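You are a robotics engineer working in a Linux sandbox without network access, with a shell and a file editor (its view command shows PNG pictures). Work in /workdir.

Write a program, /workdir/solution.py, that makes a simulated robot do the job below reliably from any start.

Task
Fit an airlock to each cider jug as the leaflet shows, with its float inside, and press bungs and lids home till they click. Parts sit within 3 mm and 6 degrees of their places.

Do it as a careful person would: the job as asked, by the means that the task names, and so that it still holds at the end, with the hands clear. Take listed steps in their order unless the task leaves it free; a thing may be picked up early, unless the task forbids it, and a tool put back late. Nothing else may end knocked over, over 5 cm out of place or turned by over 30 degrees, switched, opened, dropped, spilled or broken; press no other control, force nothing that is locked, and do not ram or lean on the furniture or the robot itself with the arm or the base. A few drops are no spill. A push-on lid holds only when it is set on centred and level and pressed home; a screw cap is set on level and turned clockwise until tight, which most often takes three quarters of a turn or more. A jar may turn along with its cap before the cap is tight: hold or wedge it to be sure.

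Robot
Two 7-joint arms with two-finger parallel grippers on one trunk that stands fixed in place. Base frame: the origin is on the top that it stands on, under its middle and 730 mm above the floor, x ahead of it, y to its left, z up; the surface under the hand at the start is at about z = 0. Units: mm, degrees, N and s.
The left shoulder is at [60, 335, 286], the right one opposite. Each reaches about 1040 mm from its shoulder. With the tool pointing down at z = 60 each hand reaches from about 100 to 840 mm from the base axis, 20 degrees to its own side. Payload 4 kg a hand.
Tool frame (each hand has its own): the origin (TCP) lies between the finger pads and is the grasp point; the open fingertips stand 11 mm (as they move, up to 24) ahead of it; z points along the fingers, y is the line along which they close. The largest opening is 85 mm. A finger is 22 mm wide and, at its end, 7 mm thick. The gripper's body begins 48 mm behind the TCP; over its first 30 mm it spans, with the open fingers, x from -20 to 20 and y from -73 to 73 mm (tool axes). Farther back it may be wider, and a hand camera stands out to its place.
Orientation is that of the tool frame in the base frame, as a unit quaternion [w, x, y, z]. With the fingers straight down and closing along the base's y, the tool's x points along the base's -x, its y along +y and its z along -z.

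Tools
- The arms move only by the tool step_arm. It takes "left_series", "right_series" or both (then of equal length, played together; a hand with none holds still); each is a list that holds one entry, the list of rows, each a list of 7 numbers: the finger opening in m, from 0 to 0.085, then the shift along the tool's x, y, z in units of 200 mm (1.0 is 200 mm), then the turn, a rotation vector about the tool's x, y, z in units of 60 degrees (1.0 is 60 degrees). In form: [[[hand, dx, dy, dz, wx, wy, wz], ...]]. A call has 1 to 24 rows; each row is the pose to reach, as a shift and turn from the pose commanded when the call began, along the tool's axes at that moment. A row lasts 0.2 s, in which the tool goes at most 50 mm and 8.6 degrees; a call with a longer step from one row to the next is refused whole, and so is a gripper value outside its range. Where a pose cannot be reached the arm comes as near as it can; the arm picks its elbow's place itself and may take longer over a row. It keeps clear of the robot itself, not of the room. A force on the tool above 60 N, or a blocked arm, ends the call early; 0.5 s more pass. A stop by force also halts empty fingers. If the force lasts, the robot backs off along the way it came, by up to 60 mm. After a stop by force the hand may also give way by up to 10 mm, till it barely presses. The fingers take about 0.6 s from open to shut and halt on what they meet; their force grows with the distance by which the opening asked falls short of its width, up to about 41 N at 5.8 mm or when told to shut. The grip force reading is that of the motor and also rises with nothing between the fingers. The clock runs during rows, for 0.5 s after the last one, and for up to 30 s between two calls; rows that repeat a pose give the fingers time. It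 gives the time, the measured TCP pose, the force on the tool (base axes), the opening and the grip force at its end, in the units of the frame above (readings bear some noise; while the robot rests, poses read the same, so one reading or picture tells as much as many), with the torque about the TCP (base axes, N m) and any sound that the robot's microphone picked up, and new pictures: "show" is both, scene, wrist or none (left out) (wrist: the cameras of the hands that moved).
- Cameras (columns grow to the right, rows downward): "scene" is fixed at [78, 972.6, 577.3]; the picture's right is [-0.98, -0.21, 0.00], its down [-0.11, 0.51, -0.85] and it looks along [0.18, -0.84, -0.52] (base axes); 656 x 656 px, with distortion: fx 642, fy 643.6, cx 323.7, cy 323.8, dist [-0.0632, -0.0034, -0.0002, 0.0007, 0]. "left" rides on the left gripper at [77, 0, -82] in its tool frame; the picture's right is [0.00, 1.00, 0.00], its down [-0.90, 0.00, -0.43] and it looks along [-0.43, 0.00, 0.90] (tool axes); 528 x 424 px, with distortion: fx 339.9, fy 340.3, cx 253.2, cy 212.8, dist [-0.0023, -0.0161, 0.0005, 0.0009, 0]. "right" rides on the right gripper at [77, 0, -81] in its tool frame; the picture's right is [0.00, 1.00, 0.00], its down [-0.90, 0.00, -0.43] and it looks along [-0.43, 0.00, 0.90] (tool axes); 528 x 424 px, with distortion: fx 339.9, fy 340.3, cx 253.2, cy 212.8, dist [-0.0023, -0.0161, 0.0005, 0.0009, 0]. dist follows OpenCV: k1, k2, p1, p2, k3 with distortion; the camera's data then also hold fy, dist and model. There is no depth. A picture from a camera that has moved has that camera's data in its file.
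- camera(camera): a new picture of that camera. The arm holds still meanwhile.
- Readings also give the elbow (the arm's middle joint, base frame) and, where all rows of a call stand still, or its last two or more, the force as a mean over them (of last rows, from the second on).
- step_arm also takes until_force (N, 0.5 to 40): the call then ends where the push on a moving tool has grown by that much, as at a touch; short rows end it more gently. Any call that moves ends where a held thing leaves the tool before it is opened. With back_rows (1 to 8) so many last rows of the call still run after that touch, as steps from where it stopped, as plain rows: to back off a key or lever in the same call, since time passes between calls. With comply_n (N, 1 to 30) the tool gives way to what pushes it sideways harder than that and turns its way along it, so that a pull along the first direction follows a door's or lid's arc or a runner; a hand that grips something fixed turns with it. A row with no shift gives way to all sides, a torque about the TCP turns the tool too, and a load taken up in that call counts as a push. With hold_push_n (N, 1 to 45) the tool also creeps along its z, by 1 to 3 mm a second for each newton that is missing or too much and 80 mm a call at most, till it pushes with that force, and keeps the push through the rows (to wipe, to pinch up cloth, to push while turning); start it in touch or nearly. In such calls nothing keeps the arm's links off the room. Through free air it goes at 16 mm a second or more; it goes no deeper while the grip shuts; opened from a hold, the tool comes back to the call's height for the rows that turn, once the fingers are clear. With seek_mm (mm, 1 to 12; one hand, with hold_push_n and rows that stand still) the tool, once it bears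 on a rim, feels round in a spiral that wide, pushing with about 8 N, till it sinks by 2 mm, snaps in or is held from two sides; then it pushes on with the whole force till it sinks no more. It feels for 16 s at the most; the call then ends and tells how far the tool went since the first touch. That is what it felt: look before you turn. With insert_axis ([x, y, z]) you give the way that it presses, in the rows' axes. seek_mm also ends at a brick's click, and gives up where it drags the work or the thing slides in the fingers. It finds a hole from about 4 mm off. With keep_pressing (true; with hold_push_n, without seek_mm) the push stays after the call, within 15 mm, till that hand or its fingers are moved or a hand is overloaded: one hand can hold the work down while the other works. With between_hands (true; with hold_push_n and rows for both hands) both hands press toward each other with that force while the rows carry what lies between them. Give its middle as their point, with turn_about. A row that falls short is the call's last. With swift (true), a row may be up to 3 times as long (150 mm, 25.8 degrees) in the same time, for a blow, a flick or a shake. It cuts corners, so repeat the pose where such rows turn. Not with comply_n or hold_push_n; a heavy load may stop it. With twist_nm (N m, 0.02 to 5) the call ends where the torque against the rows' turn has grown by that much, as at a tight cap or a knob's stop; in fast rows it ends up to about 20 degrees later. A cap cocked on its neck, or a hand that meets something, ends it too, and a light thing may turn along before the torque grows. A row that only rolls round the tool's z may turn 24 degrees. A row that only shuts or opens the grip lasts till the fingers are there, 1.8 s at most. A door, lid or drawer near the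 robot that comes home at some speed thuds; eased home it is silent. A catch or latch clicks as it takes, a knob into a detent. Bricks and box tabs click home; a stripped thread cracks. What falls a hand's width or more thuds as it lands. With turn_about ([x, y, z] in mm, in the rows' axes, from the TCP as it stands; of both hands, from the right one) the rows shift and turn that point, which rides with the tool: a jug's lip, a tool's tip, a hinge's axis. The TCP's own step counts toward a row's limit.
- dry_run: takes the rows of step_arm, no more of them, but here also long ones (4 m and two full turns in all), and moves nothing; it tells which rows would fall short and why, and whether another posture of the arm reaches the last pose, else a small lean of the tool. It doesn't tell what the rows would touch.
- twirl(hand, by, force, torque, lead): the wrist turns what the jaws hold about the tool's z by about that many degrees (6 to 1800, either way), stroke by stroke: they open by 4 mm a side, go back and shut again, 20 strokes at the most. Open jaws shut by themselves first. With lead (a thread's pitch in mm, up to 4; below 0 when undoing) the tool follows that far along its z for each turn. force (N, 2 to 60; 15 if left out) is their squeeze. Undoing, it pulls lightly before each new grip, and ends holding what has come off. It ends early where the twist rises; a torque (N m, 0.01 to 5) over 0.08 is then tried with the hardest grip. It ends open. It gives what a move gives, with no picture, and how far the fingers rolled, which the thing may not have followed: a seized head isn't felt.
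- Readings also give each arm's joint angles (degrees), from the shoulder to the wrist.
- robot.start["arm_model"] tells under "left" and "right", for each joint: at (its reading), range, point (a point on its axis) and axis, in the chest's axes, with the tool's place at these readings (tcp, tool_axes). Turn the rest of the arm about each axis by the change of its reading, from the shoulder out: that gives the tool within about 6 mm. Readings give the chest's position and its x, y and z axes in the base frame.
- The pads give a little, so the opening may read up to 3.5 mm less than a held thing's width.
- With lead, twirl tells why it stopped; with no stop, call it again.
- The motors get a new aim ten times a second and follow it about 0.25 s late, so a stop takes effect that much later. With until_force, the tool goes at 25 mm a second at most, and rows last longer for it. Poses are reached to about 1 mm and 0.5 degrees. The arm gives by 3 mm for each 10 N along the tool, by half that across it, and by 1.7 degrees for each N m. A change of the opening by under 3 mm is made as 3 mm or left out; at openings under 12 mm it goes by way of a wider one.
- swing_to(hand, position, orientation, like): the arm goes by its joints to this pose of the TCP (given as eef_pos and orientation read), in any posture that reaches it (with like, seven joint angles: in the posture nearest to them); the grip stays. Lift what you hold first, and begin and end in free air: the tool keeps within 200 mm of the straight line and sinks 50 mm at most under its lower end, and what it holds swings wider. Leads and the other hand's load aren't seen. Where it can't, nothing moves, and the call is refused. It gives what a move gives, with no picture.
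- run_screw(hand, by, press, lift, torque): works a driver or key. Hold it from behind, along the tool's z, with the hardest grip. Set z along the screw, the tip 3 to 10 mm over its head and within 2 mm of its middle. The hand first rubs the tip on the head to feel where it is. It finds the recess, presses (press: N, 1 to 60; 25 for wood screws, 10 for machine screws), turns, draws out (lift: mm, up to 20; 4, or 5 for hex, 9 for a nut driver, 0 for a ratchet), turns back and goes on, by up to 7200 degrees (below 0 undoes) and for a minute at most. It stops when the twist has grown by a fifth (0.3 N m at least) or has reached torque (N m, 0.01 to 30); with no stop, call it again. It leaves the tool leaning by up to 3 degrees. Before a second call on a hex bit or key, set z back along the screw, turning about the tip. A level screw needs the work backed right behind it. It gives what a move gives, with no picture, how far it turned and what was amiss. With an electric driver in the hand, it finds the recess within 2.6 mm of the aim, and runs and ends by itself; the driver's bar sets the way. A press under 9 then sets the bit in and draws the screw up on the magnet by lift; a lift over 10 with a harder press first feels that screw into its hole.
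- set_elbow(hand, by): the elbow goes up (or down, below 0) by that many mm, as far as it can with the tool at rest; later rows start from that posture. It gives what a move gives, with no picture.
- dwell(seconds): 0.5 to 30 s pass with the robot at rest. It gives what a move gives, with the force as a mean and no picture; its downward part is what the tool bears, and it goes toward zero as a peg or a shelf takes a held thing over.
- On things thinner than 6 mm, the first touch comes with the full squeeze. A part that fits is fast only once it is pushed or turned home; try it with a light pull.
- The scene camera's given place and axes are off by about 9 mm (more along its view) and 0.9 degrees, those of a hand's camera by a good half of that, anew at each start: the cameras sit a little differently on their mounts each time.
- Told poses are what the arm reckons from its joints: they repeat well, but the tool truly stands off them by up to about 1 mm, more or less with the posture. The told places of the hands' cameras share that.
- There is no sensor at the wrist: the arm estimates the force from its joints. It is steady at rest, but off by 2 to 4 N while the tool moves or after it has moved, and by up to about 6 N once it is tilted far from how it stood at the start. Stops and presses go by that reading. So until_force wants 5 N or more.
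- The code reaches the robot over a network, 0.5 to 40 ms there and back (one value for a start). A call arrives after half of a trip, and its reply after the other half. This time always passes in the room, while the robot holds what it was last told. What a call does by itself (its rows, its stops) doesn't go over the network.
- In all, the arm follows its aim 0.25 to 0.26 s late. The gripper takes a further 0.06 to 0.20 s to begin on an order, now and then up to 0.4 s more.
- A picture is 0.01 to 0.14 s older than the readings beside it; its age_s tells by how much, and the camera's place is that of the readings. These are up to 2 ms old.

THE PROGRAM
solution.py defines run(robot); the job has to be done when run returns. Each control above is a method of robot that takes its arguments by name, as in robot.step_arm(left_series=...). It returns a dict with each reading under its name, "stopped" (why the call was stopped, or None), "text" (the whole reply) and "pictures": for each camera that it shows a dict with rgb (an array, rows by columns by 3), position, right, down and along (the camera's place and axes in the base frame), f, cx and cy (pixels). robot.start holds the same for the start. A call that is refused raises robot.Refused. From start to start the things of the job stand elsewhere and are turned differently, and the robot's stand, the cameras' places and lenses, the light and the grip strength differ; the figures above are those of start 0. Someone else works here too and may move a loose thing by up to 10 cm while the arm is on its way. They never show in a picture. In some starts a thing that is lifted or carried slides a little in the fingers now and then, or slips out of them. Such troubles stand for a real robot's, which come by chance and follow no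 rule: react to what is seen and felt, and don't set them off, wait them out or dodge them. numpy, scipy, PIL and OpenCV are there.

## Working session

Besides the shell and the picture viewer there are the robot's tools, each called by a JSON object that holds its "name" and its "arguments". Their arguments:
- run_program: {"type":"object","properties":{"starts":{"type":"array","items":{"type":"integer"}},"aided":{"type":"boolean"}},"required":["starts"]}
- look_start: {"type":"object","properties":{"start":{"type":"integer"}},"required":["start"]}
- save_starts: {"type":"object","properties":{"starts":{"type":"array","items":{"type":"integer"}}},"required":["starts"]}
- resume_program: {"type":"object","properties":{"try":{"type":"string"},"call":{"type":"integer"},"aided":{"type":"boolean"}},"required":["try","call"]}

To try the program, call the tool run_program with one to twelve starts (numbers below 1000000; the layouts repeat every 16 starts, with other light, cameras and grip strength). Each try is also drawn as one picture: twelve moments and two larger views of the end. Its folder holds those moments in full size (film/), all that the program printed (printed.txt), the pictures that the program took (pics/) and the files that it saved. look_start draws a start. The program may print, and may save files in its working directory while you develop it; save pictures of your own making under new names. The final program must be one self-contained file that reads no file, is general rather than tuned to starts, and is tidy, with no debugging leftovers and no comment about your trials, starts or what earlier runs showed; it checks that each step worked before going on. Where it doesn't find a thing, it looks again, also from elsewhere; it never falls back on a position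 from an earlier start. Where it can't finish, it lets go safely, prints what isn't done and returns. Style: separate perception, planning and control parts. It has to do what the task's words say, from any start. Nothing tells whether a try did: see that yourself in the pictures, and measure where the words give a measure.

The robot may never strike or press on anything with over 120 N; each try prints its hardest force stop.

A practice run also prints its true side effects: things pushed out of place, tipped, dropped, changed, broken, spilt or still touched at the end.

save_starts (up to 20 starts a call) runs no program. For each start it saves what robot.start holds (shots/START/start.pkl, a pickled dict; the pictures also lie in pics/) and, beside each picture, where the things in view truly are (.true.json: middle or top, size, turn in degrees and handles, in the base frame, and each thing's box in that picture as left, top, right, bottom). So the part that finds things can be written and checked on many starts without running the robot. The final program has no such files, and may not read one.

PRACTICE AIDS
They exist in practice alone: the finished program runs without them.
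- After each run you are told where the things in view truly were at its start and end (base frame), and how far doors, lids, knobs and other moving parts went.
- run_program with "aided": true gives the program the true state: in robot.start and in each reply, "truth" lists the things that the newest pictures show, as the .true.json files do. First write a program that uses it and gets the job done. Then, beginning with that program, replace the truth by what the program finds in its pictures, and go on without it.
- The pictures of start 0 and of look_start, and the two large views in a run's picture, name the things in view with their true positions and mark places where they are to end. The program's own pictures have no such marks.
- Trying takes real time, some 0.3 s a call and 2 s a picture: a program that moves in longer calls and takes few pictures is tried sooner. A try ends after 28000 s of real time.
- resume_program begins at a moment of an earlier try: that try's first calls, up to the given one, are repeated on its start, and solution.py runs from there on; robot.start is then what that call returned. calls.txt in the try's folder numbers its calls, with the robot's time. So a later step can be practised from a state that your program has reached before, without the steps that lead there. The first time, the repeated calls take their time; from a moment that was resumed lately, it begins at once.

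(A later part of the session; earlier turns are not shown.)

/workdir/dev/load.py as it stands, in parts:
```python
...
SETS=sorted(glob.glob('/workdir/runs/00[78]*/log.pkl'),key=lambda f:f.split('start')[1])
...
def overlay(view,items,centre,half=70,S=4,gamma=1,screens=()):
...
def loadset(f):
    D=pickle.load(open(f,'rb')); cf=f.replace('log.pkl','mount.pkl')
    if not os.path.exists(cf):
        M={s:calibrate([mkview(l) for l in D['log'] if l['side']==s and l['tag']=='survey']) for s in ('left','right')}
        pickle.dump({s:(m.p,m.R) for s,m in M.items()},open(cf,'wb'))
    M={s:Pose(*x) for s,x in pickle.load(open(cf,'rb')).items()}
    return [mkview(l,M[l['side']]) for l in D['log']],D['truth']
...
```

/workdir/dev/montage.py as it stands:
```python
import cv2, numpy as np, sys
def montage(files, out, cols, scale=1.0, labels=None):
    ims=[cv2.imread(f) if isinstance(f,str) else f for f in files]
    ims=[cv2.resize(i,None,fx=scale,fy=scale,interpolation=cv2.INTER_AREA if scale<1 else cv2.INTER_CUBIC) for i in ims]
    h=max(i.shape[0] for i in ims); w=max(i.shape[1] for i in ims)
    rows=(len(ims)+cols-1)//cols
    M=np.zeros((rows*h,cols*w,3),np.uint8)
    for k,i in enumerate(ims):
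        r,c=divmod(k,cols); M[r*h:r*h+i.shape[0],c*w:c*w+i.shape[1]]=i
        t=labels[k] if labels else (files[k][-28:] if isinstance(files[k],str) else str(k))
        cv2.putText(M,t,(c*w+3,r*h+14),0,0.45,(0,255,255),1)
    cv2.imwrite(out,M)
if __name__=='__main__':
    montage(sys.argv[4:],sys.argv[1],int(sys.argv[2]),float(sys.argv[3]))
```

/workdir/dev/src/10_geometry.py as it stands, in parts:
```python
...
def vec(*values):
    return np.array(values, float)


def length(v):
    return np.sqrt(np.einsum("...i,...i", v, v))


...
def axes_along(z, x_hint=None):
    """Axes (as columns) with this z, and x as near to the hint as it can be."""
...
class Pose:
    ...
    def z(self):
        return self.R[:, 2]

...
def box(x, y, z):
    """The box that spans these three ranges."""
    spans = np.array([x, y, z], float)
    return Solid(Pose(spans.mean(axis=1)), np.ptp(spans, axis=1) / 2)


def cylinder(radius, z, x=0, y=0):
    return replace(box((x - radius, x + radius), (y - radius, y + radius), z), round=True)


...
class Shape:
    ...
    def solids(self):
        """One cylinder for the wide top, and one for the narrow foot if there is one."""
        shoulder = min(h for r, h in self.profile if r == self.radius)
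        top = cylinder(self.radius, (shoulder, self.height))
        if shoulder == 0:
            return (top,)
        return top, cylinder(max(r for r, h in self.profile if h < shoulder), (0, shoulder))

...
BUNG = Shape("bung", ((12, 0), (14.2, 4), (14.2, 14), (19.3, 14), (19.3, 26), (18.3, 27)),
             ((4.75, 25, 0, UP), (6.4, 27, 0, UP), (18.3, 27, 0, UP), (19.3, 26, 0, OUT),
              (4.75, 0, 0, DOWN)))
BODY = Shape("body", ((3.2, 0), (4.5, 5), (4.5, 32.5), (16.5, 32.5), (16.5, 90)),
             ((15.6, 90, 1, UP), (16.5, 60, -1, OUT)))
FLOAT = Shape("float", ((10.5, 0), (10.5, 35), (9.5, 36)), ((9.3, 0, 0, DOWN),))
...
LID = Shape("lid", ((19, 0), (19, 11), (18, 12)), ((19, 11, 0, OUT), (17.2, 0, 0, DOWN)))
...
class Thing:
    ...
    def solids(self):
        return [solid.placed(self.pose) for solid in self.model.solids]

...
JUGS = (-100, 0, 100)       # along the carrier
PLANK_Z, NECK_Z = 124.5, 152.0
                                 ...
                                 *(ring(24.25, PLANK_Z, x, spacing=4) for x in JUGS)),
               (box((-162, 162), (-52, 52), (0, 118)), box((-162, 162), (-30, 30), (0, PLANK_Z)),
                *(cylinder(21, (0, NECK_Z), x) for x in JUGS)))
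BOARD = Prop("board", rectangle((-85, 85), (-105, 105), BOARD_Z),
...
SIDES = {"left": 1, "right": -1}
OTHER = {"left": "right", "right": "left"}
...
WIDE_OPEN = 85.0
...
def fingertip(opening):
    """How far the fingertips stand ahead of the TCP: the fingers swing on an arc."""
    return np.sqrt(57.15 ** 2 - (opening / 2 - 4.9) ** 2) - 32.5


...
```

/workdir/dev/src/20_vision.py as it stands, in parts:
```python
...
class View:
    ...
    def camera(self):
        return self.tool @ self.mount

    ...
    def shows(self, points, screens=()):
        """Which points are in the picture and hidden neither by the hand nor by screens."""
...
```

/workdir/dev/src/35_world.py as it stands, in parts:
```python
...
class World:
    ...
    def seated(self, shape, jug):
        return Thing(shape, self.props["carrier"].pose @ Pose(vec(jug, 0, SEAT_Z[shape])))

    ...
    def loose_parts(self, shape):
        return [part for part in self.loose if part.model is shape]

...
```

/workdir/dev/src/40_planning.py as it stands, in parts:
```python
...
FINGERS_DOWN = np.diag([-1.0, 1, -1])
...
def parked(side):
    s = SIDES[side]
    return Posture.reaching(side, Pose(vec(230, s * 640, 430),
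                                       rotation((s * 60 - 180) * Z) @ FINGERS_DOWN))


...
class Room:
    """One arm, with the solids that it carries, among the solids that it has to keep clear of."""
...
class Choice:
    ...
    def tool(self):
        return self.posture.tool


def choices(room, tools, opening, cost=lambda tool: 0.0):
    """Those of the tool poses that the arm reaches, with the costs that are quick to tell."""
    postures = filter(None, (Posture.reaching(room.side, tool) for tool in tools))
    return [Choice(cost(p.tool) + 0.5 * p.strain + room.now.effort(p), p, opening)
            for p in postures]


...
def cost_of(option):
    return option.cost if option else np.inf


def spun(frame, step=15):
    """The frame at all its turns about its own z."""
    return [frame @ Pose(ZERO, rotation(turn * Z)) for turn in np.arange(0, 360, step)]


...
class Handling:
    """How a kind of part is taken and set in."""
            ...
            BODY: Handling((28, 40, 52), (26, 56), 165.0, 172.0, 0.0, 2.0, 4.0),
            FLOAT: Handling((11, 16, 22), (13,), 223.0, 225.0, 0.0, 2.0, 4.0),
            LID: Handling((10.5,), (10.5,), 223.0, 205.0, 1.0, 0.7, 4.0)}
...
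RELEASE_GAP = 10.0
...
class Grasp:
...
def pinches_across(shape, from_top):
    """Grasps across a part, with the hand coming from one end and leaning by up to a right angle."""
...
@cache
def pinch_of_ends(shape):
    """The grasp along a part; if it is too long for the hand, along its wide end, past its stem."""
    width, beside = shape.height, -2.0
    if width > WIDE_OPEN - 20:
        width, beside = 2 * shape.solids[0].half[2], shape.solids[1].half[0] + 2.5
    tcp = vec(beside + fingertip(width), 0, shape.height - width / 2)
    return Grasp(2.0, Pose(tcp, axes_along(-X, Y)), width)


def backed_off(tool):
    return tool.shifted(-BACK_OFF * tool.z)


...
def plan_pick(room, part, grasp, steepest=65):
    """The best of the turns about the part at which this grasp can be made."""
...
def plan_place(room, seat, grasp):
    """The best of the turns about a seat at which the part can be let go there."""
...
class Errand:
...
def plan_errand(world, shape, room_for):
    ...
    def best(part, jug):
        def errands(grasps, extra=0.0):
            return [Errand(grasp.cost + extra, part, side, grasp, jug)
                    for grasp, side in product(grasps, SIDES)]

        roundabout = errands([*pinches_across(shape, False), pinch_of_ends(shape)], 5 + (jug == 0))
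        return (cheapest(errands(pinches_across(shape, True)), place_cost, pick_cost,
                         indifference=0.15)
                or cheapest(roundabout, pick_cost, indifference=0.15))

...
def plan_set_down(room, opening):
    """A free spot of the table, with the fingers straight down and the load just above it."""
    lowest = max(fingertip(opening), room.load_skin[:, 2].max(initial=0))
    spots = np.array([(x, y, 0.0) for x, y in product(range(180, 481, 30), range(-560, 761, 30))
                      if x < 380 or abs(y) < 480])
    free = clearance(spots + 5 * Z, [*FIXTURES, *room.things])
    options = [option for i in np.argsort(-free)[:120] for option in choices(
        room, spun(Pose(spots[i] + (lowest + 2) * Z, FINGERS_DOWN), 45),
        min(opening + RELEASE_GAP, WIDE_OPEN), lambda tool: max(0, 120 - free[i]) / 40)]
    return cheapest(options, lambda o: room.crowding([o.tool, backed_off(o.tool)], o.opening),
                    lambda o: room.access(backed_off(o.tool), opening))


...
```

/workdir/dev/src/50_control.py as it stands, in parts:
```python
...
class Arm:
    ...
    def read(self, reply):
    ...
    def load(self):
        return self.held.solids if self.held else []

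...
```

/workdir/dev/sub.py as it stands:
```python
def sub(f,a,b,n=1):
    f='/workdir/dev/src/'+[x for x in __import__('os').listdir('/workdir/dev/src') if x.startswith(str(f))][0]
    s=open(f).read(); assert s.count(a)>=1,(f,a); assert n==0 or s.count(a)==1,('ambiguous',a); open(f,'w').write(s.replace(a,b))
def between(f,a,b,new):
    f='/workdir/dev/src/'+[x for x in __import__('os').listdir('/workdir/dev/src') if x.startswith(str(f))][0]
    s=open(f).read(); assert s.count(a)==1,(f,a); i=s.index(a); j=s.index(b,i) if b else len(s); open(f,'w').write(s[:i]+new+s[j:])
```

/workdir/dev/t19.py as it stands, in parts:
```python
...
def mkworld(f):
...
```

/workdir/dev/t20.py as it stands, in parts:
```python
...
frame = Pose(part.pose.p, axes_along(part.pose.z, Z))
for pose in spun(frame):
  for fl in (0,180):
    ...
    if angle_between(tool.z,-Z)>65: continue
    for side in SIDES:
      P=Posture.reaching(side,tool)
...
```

View /workdir/runs/012_start26/film.png

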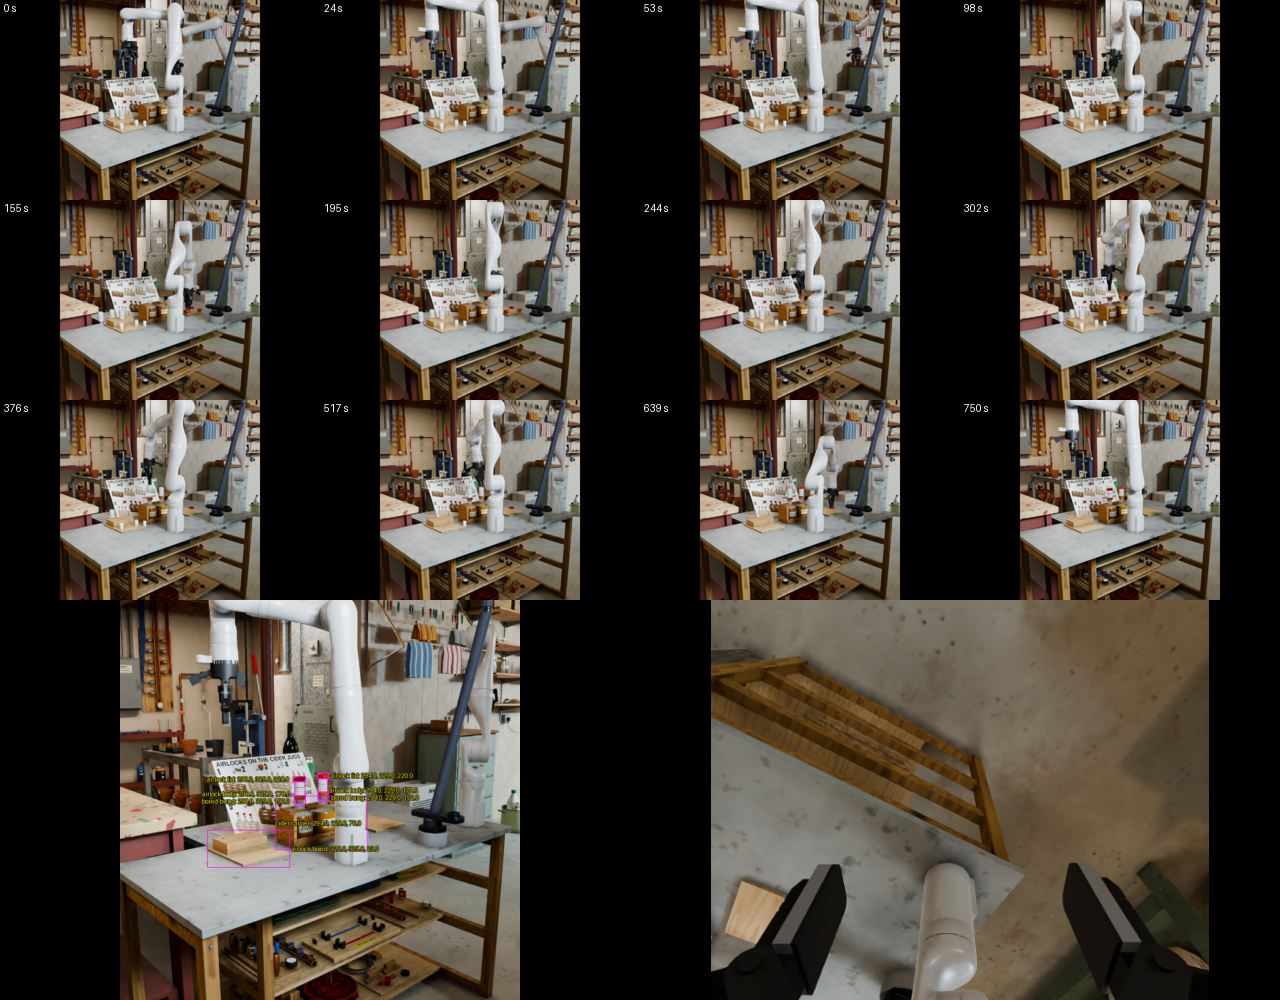

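```bash
cd /workdir && for d in runs/00[5-9]* runs/01*; do echo $d $(stat -c %y $d/solution.py | cut -c12-19) $(stat -c %y $d/printed.txt | cut -c12-19) $(tail -1 $d/calls.txt) $(ls $d/pics/*.png | wc -l); done; cat runs/012_start26/calls.txt | sed -n '1,80p' | tr '\n' ';'
```

```text
runs/005_start3 19:05:43 19:07:53 34 70.4 s step_arm 22
runs/006_start3 19:09:27 19:15:17 90 178.7 s step_arm 25
runs/007_start22 19:19:08 19:23:16 73 218.8 s swing_to 27
runs/007_start23 19:19:09 19:22:40 73 240.3 s swing_to 27
runs/008_start16 19:29:09 19:34:17 73 237.7 s swing_to 27
runs/008_start17 19:26:21 19:31:49 73 221.3 s swing_to 27
runs/008_start18 19:26:23 19:29:42 73 199.3 s swing_to 27
runs/008_start19 19:27:38 19:33:09 73 234.5 s swing_to 27
runs/008_start20 19:29:17 19:33:27 73 218.3 s swing_to 27
runs/008_start21 19:29:18 19:33:48 73 216.5 s swing_to 27
runs/008_start25 19:27:55 19:32:44 73 205.8 s swing_to 27
runs/008_start28 19:26:23 19:31:25 73 204.2 s swing_to 27
runs/008_start29 19:27:49 19:33:01 73 218.8 s swing_to 27
runs/008_start30 19:27:50 19:31:07 73 211.8 s swing_to 27
runs/008_start31 19:26:23 19:30:00 73 243.6 s swing_to 27
runs/009_start10 19:38:27 19:39:25 18 45.6 s step_arm 9
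runs/010_start26 20:31:10 20:53:03 417 827.0 s step_arm 96
runs/011_start26 20:57:50 21:19:04 411 809.0 s swing_to 99
runs/012_start26 21:22:06 21:43:34 414 750.0 s swing_to 89
1 3.2 s swing_to;2 6.4 s swing_to;3 9.6 s swing_to;4 10.6 s step_arm;5 13.0 s swing_to;6 13.8 s step_arm;7 18.4 s swing_to;8 19.1 s step_arm;9 24.1 s swing_to;10 24.9 s step_arm;11 29.2 s swing_to;12 29.9 s step_arm;13 34.0 s swing_to;14 38.1 s swing_to;15 38.8 s step_arm;16 42.8 s swing_to;17 46.7 s swing_to;18 47.4 s step_arm;19 52.5 s swing_to;20 57.7 s swing_to;21 58.4 s step_arm;22 62.5 s swing_to;23 69.5 s swing_to;24 70.2 s step_arm;25 75.2 s swing_to;26 75.9 s step_arm;27 81.9 s swing_to;28 82.6 s step_arm;29 86.1 s swing_to;30 86.8 s step_arm;31 93.1 s swing_to;32 93.8 s step_arm;33 98.2 s swing_to;34 102.5 s swing_to;35 103.2 s step_arm;36 108.7 s swing_to;37 114.1 s swing_to;38 114.8 s step_arm;39 146.1 s step_arm;40 148.7 s swing_to;41 149.6 s step_arm;42 150.3 s step_arm;43 153.3 s step_arm;44 154.6 s step_arm;45 156.6 s step_arm;46 158.9 s step_arm;47 159.6 s step_arm;48 161.8 s step_arm;49 163.6 s swing_to;50 164.3 s step_arm;51 165.0 s step_arm;52 166.2 s step_arm;53 166.9 s step_arm;54 169.3 s step_arm;55 170.6 s step_arm;56 171.9 s step_arm;57 175.1 s step_arm;58 176.2 s step_arm;59 178.5 s step_arm;60 179.3 s step_arm;61 180.0 s step_arm;62 182.5 s swing_to;63 183.2 s step_arm;64 184.7 s step_arm;65 186.9 s swing_to;66 188.2 s step_arm;67 190.2 s step_arm;68 191.3 s step_arm;69 192.4 s step_arm;70 193.5 s step_arm;71 194.6 s step_arm;72 195.7 s step_arm;73 197.8 s step_arm;74 199.6 s step_arm;75 201.9 s swing_to;76 202.8 s step_arm;77 203.5 s step_arm;78 206.5 s step_arm;79 207.8 s step_arm;80 209.6 s step_arm;
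```

```bash
cd /workdir && df -h /workdir | tail -1; cat > dev/t28.py <<'EOF'
__name__='x'
exec(open('/workdir/dev/t19.py').read())
for idx in map(int,sys.argv[1:]):
    w=mkworld(SETS[idx]); now={s:parked(s) for s in SIDES}
    def room_for(side,part): return Room(now[side],w.solids(part)+parked(OTHER[side]).solids(85))
    for j in JUGS: w.fitted+=[(BUNG,j),(BODY,j)]
    part=[p for p in w.loose_parts(FLOAT) if abs(p.pose.z[2])<.5][0]
    w.loose=[p for p in w.loose if p.model is LID]+[part]
    print(SETS[idx],part.middle,part.pose.z,{n:t.pose.p[:2] for n,t in w.props.items()})
    for top in (True,False):
      for g in pinches_across(FLOAT,top):
        if 25<abs(g.lean)<155:
            print(top,round(g.lean),round(g.cost,2),g.tool.p,[(round(cost_of(plan_pick(room_for(s,part),part,g)),2),top and [round(cost_of(plan_place(room_for(s,None),w.seated(FLOAT,j),g)),2) for j in JUGS]) for s in SIDES])
    g=pinch_of_ends(FLOAT); print('ends',[cost_of(plan_pick(room_for(s,part),part,g)) for s in SIDES])
EOF
export OMP_NUM_THREADS=1; python dev/t28.py 3 | cut -c1-200
```

```text
/dev/vda        252G  2.2G   80G   3% /
/workdir/runs/008_start19/log.pkl [444.49 458.11   9.5 ] [1.   0.01 0.01] {'carrier': array([288.41, 238.52]), 'rack': array([320.  , 524.88]), 'board': array([309.89, -36.91]), 'bench': array([497.17
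True 30 0.55 [ 8.69  0.   46.61] [(inf, [0.14, 0.14, 0.15]), (inf, [0.13, 0.14, 0.16])]
True -30 0.55 [-8.69  0.   46.61] [(inf, [0.08, 0.06, 0.04]), (inf, [0.13, 0.14, 0.16])]
True 30 0.58 [ 8.69  0.   51.61] [(inf, [0.14, 0.14, 0.15]), (inf, [0.13, 0.14, 0.16])]
True -30 0.58 [-8.69  0.   51.61] [(inf, [0.08, 0.06, 0.04]), (inf, [0.13, 0.14, 0.16])]
True 30 0.67 [10.69  0.   46.61] [(inf, [0.14, 0.14, 0.15]), (inf, [0.13, 0.14, 0.16])]
True -30 0.67 [-10.69   0.    46.61] [(inf, [0.08, 0.06, 0.04]), (inf, [0.13, 0.14, 0.16])]
True 60 0.7 [15.05  0.   46.71] [(inf, [0.22, 0.31, 0.33]), (inf, [0.18, 0.14, 0.13])]
True -60 0.7 [-15.05   0.    46.71] [(inf, [inf, inf, inf]), (inf, [inf, inf, inf])]
True 30 0.7 [ 8.69  0.   40.61] [(inf, [0.14, 0.14, 0.15]), (inf, [0.13, 0.14, 0.16])]
True -30 0.7 [-8.69  0.   40.61] [(inf, [0.08, 0.06, 0.04]), (inf, [0.13, 0.14, 0.16])]
True 45 0.7 [12.29  0.   45.01] [(inf, [0.17, 0.17, 0.17]), (inf, [0.13, 0.13, 0.14])]
True -45 0.7 [-12.29   0.    45.01] [(inf, [inf, inf, inf]), (inf, [inf, inf, inf])]
True 45 0.73 [12.29  0.   50.01] [(inf, [0.17, 0.17, 0.17]), (inf, [0.13, 0.13, 0.14])]
True -45 0.73 [-12.29   0.    50.01] [(inf, [inf, inf, inf]), (inf, [inf, inf, inf])]
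True 30 0.8 [10.69  0.   51.61] [(inf, [0.14, 0.14, 0.15]), (inf, [0.13, 0.14, 0.16])]
True -30 0.8 [-10.69   0.    51.61] [(inf, [0.08, 0.06, 0.04]), (inf, [0.13, 0.14, 0.16])]
True 30 0.82 [10.69  0.   40.61] [(inf, [0.14, 0.14, 0.15]), (inf, [0.13, 0.14, 0.16])]
True -30 0.82 [-10.69   0.    40.61] [(inf, [0.08, 0.06, 0.04]), (inf, [0.13, 0.14, 0.16])]
True 75 0.85 [16.78  0.   41.93] [(inf, [0.39, 0.53, 0.56]), (inf, [0.17, 0.15, 0.14])]
True -75 0.85 [-16.78   0.    41.93] [(inf, [inf, inf, inf]), (inf, [inf, inf, inf])]
True 60 0.85 [15.05  0.   41.71] [(inf, [0.22, 0.31, 0.33]), (inf, [0.18, 0.14, 0.13])]
True -60 0.85 [-15.05   0.    41.71] [(inf, [inf, inf, inf]), (inf, [inf, inf, inf])]
True 45 0.85 [12.29  0.   39.01] [(inf, [0.17, 0.17, 0.17]), (inf, [0.13, 0.13, 0.14])]
True -45 0.85 [-12.29   0.    39.01] [(inf, [inf, inf, inf]), (inf, [inf, inf, inf])]
True 45 0.86 [15.11  0.   45.01] [(inf, [0.17, 0.17, 0.17]), (inf, [0.13, 0.13, 0.14])]
True -45 0.86 [-15.11   0.    45.01] [(inf, [inf, inf, inf]), (inf, [inf, inf, inf])]
True 45 0.97 [15.11  0.   39.01] [(inf, [0.17, 0.17, 0.17]), (inf, [0.13, 0.13, 0.14])]
True -45 0.97 [-15.11   0.    39.01] [(inf, [inf, inf, inf]), (inf, [inf, inf, inf])]
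True 90 1.0 [17.37  0.   36.  ] [(inf, [inf, inf, inf]), (inf, [0.22, inf, inf])]
True -90 1.0 [-17.37   0.    36.  ] [(0.49, [inf, inf, inf]), (inf, [inf, inf, inf])]
True 75 1.0 [16.78  0.   36.93] [(inf, [0.39, 0.53, 0.56]), (inf, [0.17, 0.15, 0.14])]
True -75 1.0 [-16.78   0.    36.93] [(inf, [inf, inf, inf]), (inf, [inf, inf, inf])]
True 60 1.0 [15.05  0.   35.71] [(inf, [0.22, 0.31, 0.33]), (inf, [0.18, 0.14, 0.13])]
True -60 1.0 [-15.05   0.    35.71] [(inf, [inf, inf, inf]), (inf, [inf, inf, inf])]
True 60 1.0 [18.51  0.   41.71] [(inf, [0.22, 0.31, 0.33]), (inf, [0.19, 0.14, 0.13])]
True -60 1.0 [-18.51   0.    41.71] [(inf, [inf, inf, inf]), (inf, [inf, inf, inf])]
True 90 1.12 [21.37  0.   36.  ] [(0.09, [inf, inf, inf]), (inf, [0.23, inf, inf])]
True -90 1.12 [-21.37   0.    36.  ] [(0.19, [inf, inf, inf]), (inf, [inf, inf, inf])]
True 75 1.12 [20.65  0.   36.93] [(inf, [0.39, 0.53, 0.56]), (inf, [0.17, 0.15, 0.14])]
True -75 1.12 [-20.65   0.    36.93] [(0.39, [inf, inf, inf]), (inf, [inf, inf, inf])]
True 60 1.12 [18.51  0.   35.71] [(inf, [0.22, 0.31, 0.33]), (inf, [0.19, 0.14, 0.13])]
True -60 1.12 [-18.51   0.    35.71] [(inf, [inf, inf, inf]), (inf, [inf, inf, inf])]
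True 90 1.15 [17.37  0.   31.  ] [(inf, [inf, inf, inf]), (inf, [0.22, inf, inf])]
True -90 1.15 [-17.37   0.    31.  ] [(0.49, [inf, inf, inf]), (inf, [inf, inf, inf])]
True 75 1.15 [16.78  0.   30.93] [(inf, [0.39, 0.53, 0.56]), (inf, [0.17, 0.15, 0.14])]
True -75 1.15 [-16.78   0.    30.93] [(inf, [inf, inf, inf]), (inf, [inf, inf, inf])]
True 75 1.18 [20.65  0.   41.93] [(inf, [0.39, 0.53, 0.56]), (inf, [0.17, 0.15, 0.14])]
True -75 1.18 [-20.65   0.    41.93] [(0.39, [inf, inf, inf]), (inf, [inf, inf, inf])]
True 90 1.27 [21.37  0.   31.  ] [(0.09, [inf, inf, inf]), (inf, [0.23, inf, inf])]
True -90 1.27 [-21.37   0.    31.  ] [(0.19, [inf, inf, inf]), (inf, [inf, inf, inf])]
True 75 1.27 [20.65  0.   30.93] [(0.62, [0.39, 0.53, 0.56]), (inf, [0.17, 0.15, 0.14])]
True -75 1.27 [-20.65   0.    30.93] [(0.38, [inf, inf, inf]), (inf, [inf, inf, inf])]
True 90 1.3 [17.37  0.   25.  ] [(0.36, [inf, inf, inf]), (inf, [0.22, inf, inf])]
True -90 1.3 [-17.37   0.    25.  ] [(0.49, [inf, inf, inf]), (inf, [inf, inf, inf])]
True 90 1.42 [21.37  0.   25.  ] [(0.09, [inf, inf, inf]), (inf, [0.23, inf, inf])]
True -90 1.42 [-21.37   0.    25.  ] [(0.19, [inf, inf, inf]), (inf, [inf, inf, inf])]
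False -150 0.4 [ -8.69   0.   -13.61] [(inf, False), (inf, False)]
False 150 0.4 [  8.69   0.   -13.61] [(inf, False), (inf, False)]
False -135 0.55 [-12.29   0.   -12.01] [(inf, False), (inf, False)]
False 135 0.55 [ 12.29   0.   -12.01] [(inf, False), (inf, False)]
False -150 0.62 [-10.69   0.   -13.61] [(inf, False), (inf, False)]
False 150 0.62 [ 10.69   0.   -13.61] [(inf, False), (inf, False)]
False -120 0.7 [-15.05   0.    -8.71] [(inf, False), (inf, False)]
False 120 0.7 [15.05  0.   -8.71] [(inf, False), (inf, False)]
False -105 0.85 [-16.78   0.    -3.93] [(inf, False), (inf, False)]
False 105 0.85 [16.78  0.   -3.93] [(inf, False), (inf, False)]
False -135 0.88 [-15.11   0.   -12.01] [(inf, False), (inf, False)]
False 135 0.88 [ 15.11   0.   -12.01] [(inf, False), (inf, False)]
False -90 1.0 [-17.37   0.     2.  ] [(inf, False), (inf, False)]
False 90 1.0 [17.37  0.    2.  ] [(inf, False), (inf, False)]
False -105 1.0 [-20.65   0.    -3.93] [(inf, False), (inf, False)]
False 105 1.0 [20.65  0.   -3.93] [(inf, False), (inf, False)]
False -120 1.03 [-18.51   0.    -8.71] [(inf, False), (inf, False)]
False 120 1.03 [18.51  0.   -8.71] [(inf, False), (inf, False)]
False -90 1.12 [-21.37   0.     2.  ] [(inf, False), (inf, False)]
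False 90 1.12 [21.37  0.    2.  ] [(inf, False), (inf, False)]
ends [inf, inf]
```

```bash
cd /workdir && python - <<'EOF'
exec(open('dev/sub.py').read())
sub(40,"FLOAT: Handling((11, 16, 22), (13,),","FLOAT: Handling((11, 16, 22), (13, 19),")
EOF
sed -i '/^for sh in ORDER: print/,$d' dev/t20.py; sed -i 's/for pose in spun(frame):/print(part.middle,part.pose.z,w.props["carrier"].pose.inner(part.middle),w.props["carrier"].pose.R.T@part.pose.z)\nfor pose in spun(frame,7.5):/; s/for side in SIDES:/for side in ["left"]:/' dev/t20.py; export OMP_NUM_THREADS=1; python dev/t20.py | cut -c1-200; ls shots/6 shots/6/pics; ls runs/007_start22/pics | head -60 | tr '\n' ' '
```

```text
[26.44  0.   61.25] [[ 0.  0. -1.]
 [ 1.  0. -0.]
 [ 0. -1. -0.]] 57.5
[372.54 344.14  16.69] [ 0.19 -0.98 -0.  ] [101.43 -70.33  16.69] [-0.98 -0.19 -0.  ]
left [-0.  0. -1.] [-0.98 -0.19  0.  ] unreach
left [-0.  0. -1.] [0.98 0.19 0.  ] -17.2 [302.44 242.55  59.  ] [162.  52.  59.]
left [ 0.13  0.03 -0.99] [-0.97 -0.19 -0.13] unreach
left [ 0.13  0.03 -0.99] [0.97 0.19 0.13] unreach
left [ 0.25  0.05 -0.97] [-0.95 -0.18 -0.26] unreach
left [ 0.25  0.05 -0.97] [0.95 0.18 0.26] unreach
left [ 0.38  0.07 -0.92] [-0.91 -0.17 -0.38] unreach
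left [ 0.38  0.07 -0.92] [0.91 0.17 0.38] unreach
left [ 0.49  0.1  -0.87] [-0.85 -0.16 -0.5 ] unreach
left [ 0.49  0.1  -0.87] [0.85 0.16 0.5 ] unreach
left [ 0.6   0.12 -0.79] [-0.78 -0.15 -0.61] unreach
left [ 0.6   0.12 -0.79] [0.78 0.15 0.61] unreach
left [ 0.69  0.13 -0.71] [-0.69 -0.13 -0.71] unreach
left [ 0.69  0.13 -0.71] [0.69 0.13 0.71] unreach
left [ 0.78  0.15 -0.61] [-0.6  -0.11 -0.79] unreach
left [ 0.78  0.15 -0.61] [0.6  0.11 0.79] unreach
left [ 0.85  0.16 -0.5 ] [-0.49 -0.09 -0.87] unreach
left [ 0.85  0.16 -0.5 ] [0.49 0.09 0.87] unreach
left [-0.85 -0.16 -0.5 ] [-0.49 -0.1   0.87] unreach
left [-0.85 -0.16 -0.5 ] [ 0.49  0.1  -0.87] -115.0 [624.71 260.86  90.  ] [210. 153.  85.]
left [-0.78 -0.15 -0.61] [-0.6  -0.12  0.79] unreach
left [-0.78 -0.15 -0.61] [ 0.6   0.12 -0.79] -91.9 [624.71 260.86  90.  ] [210. 153.  85.]
left [-0.69 -0.13 -0.71] [-0.69 -0.13  0.71] unreach
left [-0.69 -0.13 -0.71] [ 0.69  0.13 -0.71] -55.5 [624.71 260.86  90.  ] [210. 153.  85.]
left [-0.6  -0.11 -0.79] [-0.78 -0.15  0.61] unreach
left [-0.6  -0.11 -0.79] [ 0.78  0.15 -0.61] -37.9 [624.71 260.86  90.  ] [210. 153.  85.]
left [-0.49 -0.09 -0.87] [-0.85 -0.16  0.5 ] unreach
left [-0.49 -0.09 -0.87] [ 0.85  0.16 -0.5 ] -19.1 [624.71 260.86  90.  ] [210. 153.  85.]
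left [-0.38 -0.07 -0.92] [-0.91 -0.18  0.38] unreach
left [-0.38 -0.07 -0.92] [ 0.91  0.18 -0.38] -3.5 [624.71 260.86  90.  ] [210. 153.  85.]
left [-0.25 -0.05 -0.97] [-0.95 -0.18  0.26] unreach
left [-0.25 -0.05 -0.97] [ 0.95  0.18 -0.26] -0.1 [302.44 242.55  59.  ] [162.  52.  59.]
left [-0.13 -0.02 -0.99] [-0.97 -0.19  0.13] unreach
left [-0.13 -0.02 -0.99] [ 0.97  0.19 -0.13] -6.7 [302.44 242.55  59.  ] [162.  52.  59.]
shots/6:
pics
start.pkl

shots/6/pics:
000_left.json
000_left.png
000_left.true.json
000_right.json
000_right.png
000_right.true.json
000_scene.json
000_scene.png
000_scene.true.json
000_left.json 000_left.png 000_right.json 000_right.png 000_scene.json 000_scene.png 006_right.json 006_right.png 009_right.json 009_right.png 012_right.json 012_right.png 015_right.json 015_right.png 018_right.json 018_right.png 021_right.json 021_right.png 024_right.json 024_right.png 028_right.json 028_right.png 033_right.json 033_right.png 038_right.json 038_right.png 043_right.json 043_right.png 049_left.json 049_left.png 052_left.json 052_left.png 055_left.json 055_left.png 057_left.json 057_left.png 060_left.json 060_left.png 063_left.json 063_left.png 066_left.json 066_left.png 070_left.json 070_left.png 075_left.json 075_left.png 079_left.json 079_left.png 084_left.json 084_left.png 088_left.json 088_left.png 093_left.json 093_left.png 
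```

```bash
cd /workdir && cat > dev/t29.py <<'EOF'
exec(open('/workdir/dev/load.py').read())
V,T=loadset(SETS[6]); c=vec(372,344,20)
V=[v for v in V if v.shows(c)]
V.sort(key=lambda v:length(v.camera.p-c))
from math import ceil
ims=[overlay(v,[],c,half=110,S=2) for v in V[:8]]
A=np.vstack([np.hstack(ims[i:i+4]+[0*ims[0]]*(4-len(ims[i:i+4]))) for i in range(0,len(ims),4)]); cv2.imwrite('/tmp/a.png',A)
for v in V[:8]: print(v.camera.p)
EOF
export OMP_NUM_THREADS=1; python dev/t29.py
```

```text
[467.19 321.09 317.66]
[492.88 346.53 335.84]
[478.54 488.83 350.46]
[337.57 645.85 317.57]
[485.14 293.93 427.85]
[483.38 464.69 428.22]
[300.63 220.03 437.86]
[345.72 201.6  489.49]
```

View /tmp/a.png

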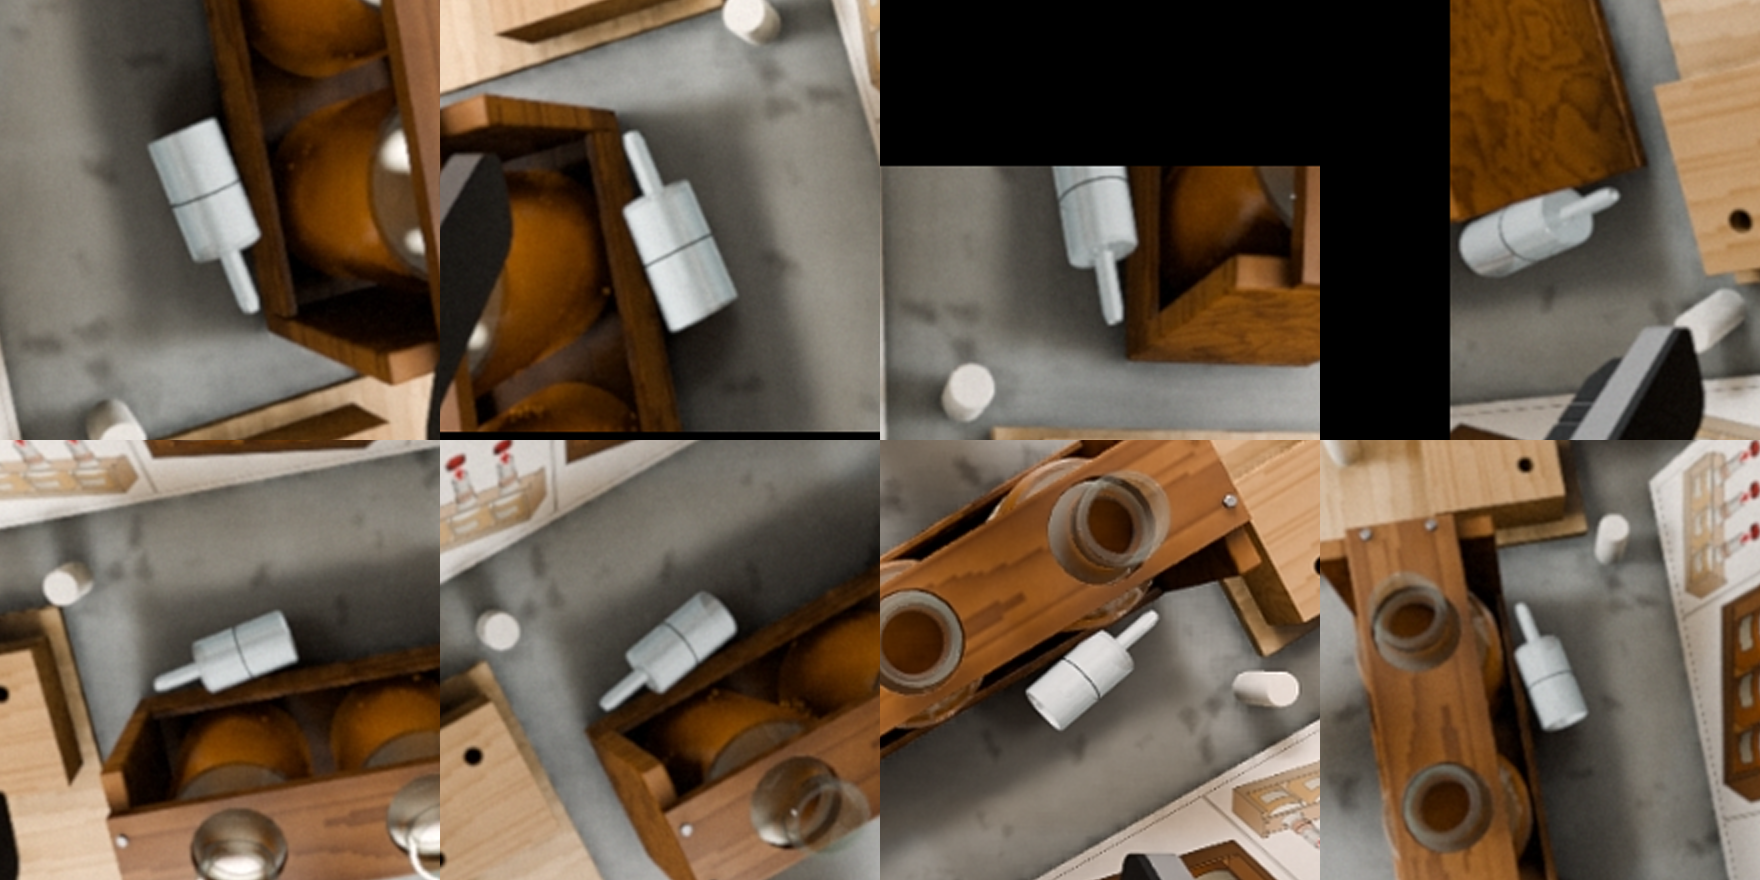

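```bash
cd /workdir && python - <<'EOF'
exec(open('dev/sub.py').read())
sub(10,'''               (box((-162, 162), (-52, 52), (0, 118)), box((-162, 162), (-30, 30), (0, PLANK_Z)),
                *(cylinder(21, (0, NECK_Z), x) for x in JUGS)))''','''               (box((-162, 162), (-52, 52), (0, 47)), box((-162, 162), (-30, 30), (0, PLANK_Z)),
                *(box((x - 6, x + 6), (-52, 52), (0, 118)) for x in (-156, 156)),
                *(cylinder(47, (0, 112), x) for x in JUGS),
                *(cylinder(21, (0, NECK_Z), x) for x in JUGS)))''')
between(40,'@cache\ndef pinch_of_ends','def backed_off','''@cache
def pinches_of_ends(shape):
    """Grasps along a part; if it is too long for the hand, along its wide end, past its stem."""
    width, beside = shape.height, -2.0
    if width > WIDE_OPEN - 20:
        width, beside = 2 * shape.solids[0].half[2], shape.solids[1].half[0] + 2.5
    tcp = vec(beside + fingertip(width), 0, shape.height - width / 2)
    return [Grasp(2.0 + abs(aside) / 20, Pose(tcp + aside * Y, axes_along(-X, Y)), width)
            for aside in (0, 5, -5)]


''')
sub(40,'''        roundabout = errands([*pinches_across(shape, False), pinch_of_ends(shape)], 5 + (jug == 0))
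''','''        roundabout = [*errands([*pinches_across(shape, False), *pinches_of_ends(shape)], 5 + (jug == 0)),
                      *errands(pinches_across(shape, True), 7)]
''')
sub(40,'''    options = [option for i in np.argsort(-free)[:120] for option in choices(
        room, spun(Pose(spots[i] + (lowest + 2) * Z, FINGERS_DOWN), 45),
        min(opening + RELEASE_GAP, WIDE_OPEN), lambda tool: max(0, 120 - free[i]) / 40)]
''','''    costs = np.maximum(0, 130 - free) / 40 + length(spots - vec(350, 0, 0)) / 700
    options = [option for i in np.argsort(costs)[:60] for option in choices(
        room, spun(Pose(spots[i] + (lowest + 1) * Z, FINGERS_DOWN), 45),
        min(opening + RELEASE_GAP, WIDE_OPEN), lambda tool: costs[i])]
''')
EOF
export OMP_NUM_THREADS=1; python dev/t19.py 3 10 11 6 2>&1 | cut -c1-330 | grep -v "^  bung\|^  lid\| t  0 "
python - <<'EOF'
import json,glob,numpy as np
for s in range(16):
    T={}
    for f in glob.glob('/workdir/shots/%d/pics/*.true.json'%s):
        D=json.load(open(f)); D=D if isinstance(D,list) else D.get('things',D)
        for t in D: T[(t['name'],tuple(t['centre']))]=t
    g=lambda n:[t for t in T.values() if t['name']==n]
    print(s,' '.join('%s(%d,%d,y%d)'%(n.split()[-2][:4]+n.split()[-1][:3],*t['centre'][:2],t['yaw']) for n in('cider carrier','airlock board','bung board','airlock leaflet') for t in g(n)))
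    print('     ',' '.join('%s(%d,%d,%d,t%d)'%(n.split()[-1],*t['centre'],t['tilt']) for n in('airlock body','airlock float','bored bung','airlock lid') for t in g(n)))
EOF
```

```text
[-61.26   5.6    0.    78.02   0.    96.38   1.26] 1.530555893832145e-13 2.0399493967905296e-16 1.1457157353758233e-13
[0.0, 0.0, 0.0, 0.15, 0.0, 0.0, 0.0]
[-61.26   5.6    0.    78.02  -0.    96.38   1.26] 1.530555893832145e-13 3.3306690738754696e-16 1.1457157353758233e-13
[0.0, 0.0, 0.0, 0.29, 0.0, 0.06, 0.0]
start19
  body  t 89 left  jug 100 cost 6.06 (g 0.70 p 0.36) lean  120 tilt 30 open+18  1.5s r1 [295, 152] OFFER (0.06, array([  3.,  -7.,   0., 108., -42.,  70., 132.])) 0.1s take 0.32 [ 32.  -8.   0. 125. -76.  33. -95.] | place 0.11 drop 0 looks [(-39, 0, -22), (82, 0, 7)] r2 [408, 317] 0.1s
  float t 89 left  jug-100 cost 8.08 (g 1.00 p 0.08) lean   90 tilt  7 open+18  2.6s r1 [298, 157] OFFER None 8.1s SET DOWN [ 378.  -260.     9.5] [-1.  0.  0.] 0.4762219662838695
  float t 89 left  jug-100 cost 1.46 (g 1.12 p 0.22) lean   60 tilt 29 open+18  1.1s r1 [158, 264] | place 0.14 drop 38 looks [(-23, -65, -39), (-23, 65, -39)] r2 [264, 283] 0.1s
start29
  float t 89 left  jug-100 cost 8.72 (g 1.12 p 0.60) lean   90 tilt 14 open+18  2.5s r1 [298, 158] OFFER None 7.9s SET DOWN [ 432.  -170.     9.5] [1. 0. 0.] 0.3787376444520043
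  float t 89 right jug-100 cost 1.43 (g 1.00 p 0.26) lean   60 tilt 29 open+18  0.9s r1 [430, 149] | place 0.18 drop 32 looks [(-22, -65, -39), (-23, 65, -39)] r2 [264, 329] 0.1s
start30
   NO PLAN float [(array([451., 624.,  11.]), 89.99999999999997)]
start22
  body  t 90 left  jug 100 cost 7.58 (g 2.25 p 0.33) lean   90 tilt 14 open+18  3.9s r1 [275, 233] OFFER None 0.0s SET DOWN [ 395.   -276.25   15.5 ] [-0.  1.  0.] 0.4709103991093652
  body  t 90 left  jug 100 cost 1.43 (g 0.70 p 0.24) lean   60 tilt 30 open+18  1.3s r1 [173, 150] | place 0.54 drop 0 looks [(-55, -35, -95), (-55, 65, -95)] r2 [325, 313] 0.1s
0 cidecar(269,180,y-87) airlboa(266,484,y-88) bungboa(270,-95,y-90) airllea(538,240,y-96)
      body(474,476,16,t90) body(286,484,58,t0) body(383,390,45,t0) float(204,537,27,t0) float(206,482,27,t0) float(208,427,27,t0) bung(217,-29,23,t0) bung(245,-95,23,t0) bung(191,-153,23,t0) lid(305,-40,15,t0) lid(340,-95,15,t0) lid(345,-266,6,t0)
1 cidecar(277,246,y-77) airlboa(320,525,y-90) bungboa(320,-45,y-90) airllea(573,228,y-88)
      body(406,720,17,t90) body(521,545,17,t90) body(436,483,45,t0) float(260,580,27,t0) float(260,525,27,t0) float(260,470,27,t0) bung(260,10,23,t0) bung(295,-45,23,t0) bung(207,-142,14,t0) lid(355,10,15,t0) lid(376,-46,15,t0) lid(356,-179,6,t0)
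2 cidecar(329,236,y-88) airlboa(320,512,y-93) bungboa(317,-54,y-89) airllea(588,217,y-85)
      body(429,474,45,t0) body(340,510,58,t0) body(436,532,45,t0) float(264,570,27,t0) float(438,622,18,t0) float(257,460,27,t0) bung(255,0,23,t0) bung(292,-54,23,t0) bung(195,-71,17,t63) lid(350,2,15,t0) lid(387,-52,15,t0) lid(332,-144,13,t24)
3 cidecar(289,239,y-95) airlboa(320,525,y-90) bungboa(310,-37,y-86) airllea(593,221,y-92)
      body(386,624,45,t0) body(340,525,58,t0) body(509,558,16,t91) float(260,580,27,t0) float(260,525,27,t0) float(445,458,10,t90) bung(247,14,23,t0) bung(254,-62,23,t0) bung(249,-149,17,t63) lid(321,-22,15,t0) lid(387,-7,15,t0) lid(321,-112,15,t0)
4 cidecar(221,204,y-99) airlboa(255,501,y-89) bungboa(270,-95,y-90) airllea(545,157,y-88)
      body(319,552,58,t0) body(275,501,58,t0) body(371,574,45,t0) float(389,467,18,t0) float(196,445,27,t0) bung(222,-30,23,t0) bung(245,-95,23,t0) bung(372,-40,23,t0) lid(305,-40,15,t0) lid(340,-95,15,t0) lid(366,-179,12,t20)
5 cidecar(216,231,y-91) airlboa(206,543,y-93) bungboa(216,-55,y-87) airllea(469,135,y-93)
      body(322,532,45,t0) body(226,542,58,t0) body(327,591,45,t0) float(149,601,27,t0) float(146,546,27,t0) float(208,428,18,t0) bung(186,5,23,t0) bung(191,-56,23,t0) bung(115,-88,23,t0) lid(248,2,15,t0) lid(286,-51,15,t0) lid(270,-142,13,t25)
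6 cidecar(303,243,y-90) airlboa(320,525,y-90) bungboa(320,-45,y-90) airllea(574,262,y-90)
      body(385,575,58,t0) body(373,345,16,t90) body(433,521,45,t0) float(260,580,27,t0) float(260,525,27,t0) float(439,426,18,t0) bung(246,32,23,t0) bung(269,-33,23,t0) bung(278,-150,17,t63) lid(355,10,15,t0) lid(390,-45,15,t0) lid(344,-118,15,t0)
7 cidecar(242,-97,y-90) airlboa(283,206,y-99) bungboa(270,-395,y-90) airllea(546,-8,y-85)
      body(331,94,17,t90) body(303,203,58,t0) body(415,116,16,t90) float(303,67,18,t0) float(224,215,27,t0) float(215,161,27,t0) bung(210,-340,23,t0) bung(245,-395,23,t0) bung(151,-500,17,t62) lid(270,-306,14,t27) lid(340,-395,15,t0) lid(257,-528,6,t0)
8 cidecar(276,256,y-92) airlboa(320,525,y-90) bungboa(320,-45,y-90) airllea(618,305,y-90)
      body(424,623,45,t0) body(439,539,45,t0) body(385,475,58,t0) float(260,580,27,t0) float(260,525,27,t0) float(260,470,27,t0) bung(260,10,23,t0) bung(295,-45,23,t0) bung(188,-64,17,t63) lid(334,38,15,t0) lid(406,-82,15,t0) lid(329,-107,15,t0)
9 cidecar(279,194,y-88) airlboa(310,496,y-96) bungboa(320,-95,y-90) airllea(564,144,y-94)
      body(460,392,17,t90) body(470,507,16,t90) body(369,438,58,t0) float(256,557,27,t0) float(380,377,18,t0) float(456,352,18,t0) bung(260,-40,23,t0) bung(301,-115,23,t0) bung(228,-122,23,t0) lid(356,-16,15,t0) lid(419,-127,15,t0) lid(347,-226,6,t0)
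10 cidecar(294,229,y-92) airlboa(320,525,y-90) bungboa(320,-45,y-90) airllea(540,277,y-89)
      body(431,624,45,t0) body(340,525,58,t0) body(438,537,45,t0) float(260,580,27,t0) float(234,425,18,t0) float(260,470,27,t0) bung(260,10,23,t0) bung(295,-45,23,t0) bung(228,-105,23,t0) lid(355,10,15,t0) lid(418,-85,15,t0) lid(374,-177,6,t0)
11 cidecar(302,244,y-91) airlboa(324,540,y-82) bungboa(320,-45,y-90) airllea(585,272,y-88)
      body(381,599,58,t0) body(343,543,58,t0) body(395,499,58,t0) float(405,430,18,t0) float(264,532,27,t0) float(272,478,27,t0) bung(268,37,23,t0) bung(295,-45,23,t0) bung(277,-154,17,t63) lid(355,10,15,t0) lid(390,-45,15,t0) lid(388,-152,6,t0)
12 cidecar(230,-99,y-73) bungboa(270,-395,y-90) airllea(547,-122,y-85)
      body(357,249,58,t0) body(298,217,58,t0) body(324,155,58,t0) float(378,133,10,t90) float(222,243,27,t0) float(204,191,27,t0) bung(223,-316,23,t0) bung(245,-395,23,t0) bung(168,-452,23,t0) lid(305,-340,15,t0) lid(331,-406,15,t0) lid(266,-456,15,t0)
13 cidecar(223,249,y-79) airlboa(220,525,y-90) bungboa(220,-45,y-90) airllea(474,195,y-96)
      body(285,575,58,t0) body(240,525,58,t0) body(335,473,45,t0) float(336,524,18,t0) float(160,525,27,t0) float(344,596,10,t90) bung(160,10,23,t0) bung(172,-60,23,t0) bung(322,-103,23,t0) lid(241,27,15,t0) lid(290,-45,15,t0) lid(234,-122,15,t0)
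14 cidecar(281,250,y-97) airlboa(325,545,y-87) bungboa(320,-45,y-90) airllea(594,255,y-92)
      body(388,598,58,t0) body(345,546,58,t0) body(437,548,45,t0) float(451,625,10,t90) float(265,543,27,t0) float(419,426,18,t0) bung(253,57,17,t63) bung(295,-45,23,t0) bung(199,-118,17,t62) lid(361,26,15,t0) lid(377,-59,15,t0) lid(367,-178,6,t0)
15 cidecar(278,257,y-86) airlboa(270,525,y-90) bungboa(270,-45,y-90) airllea(515,216,y-89)
      body(335,575,58,t0) body(290,525,58,t0) body(438,563,16,t91) float(210,580,27,t0) float(210,525,27,t0) float(387,593,18,t0) bung(210,10,23,t0) bung(231,-50,23,t0) lid(268,28,15,t0) lid(348,-65,15,t0) lid(348,-205,6,t0)
```

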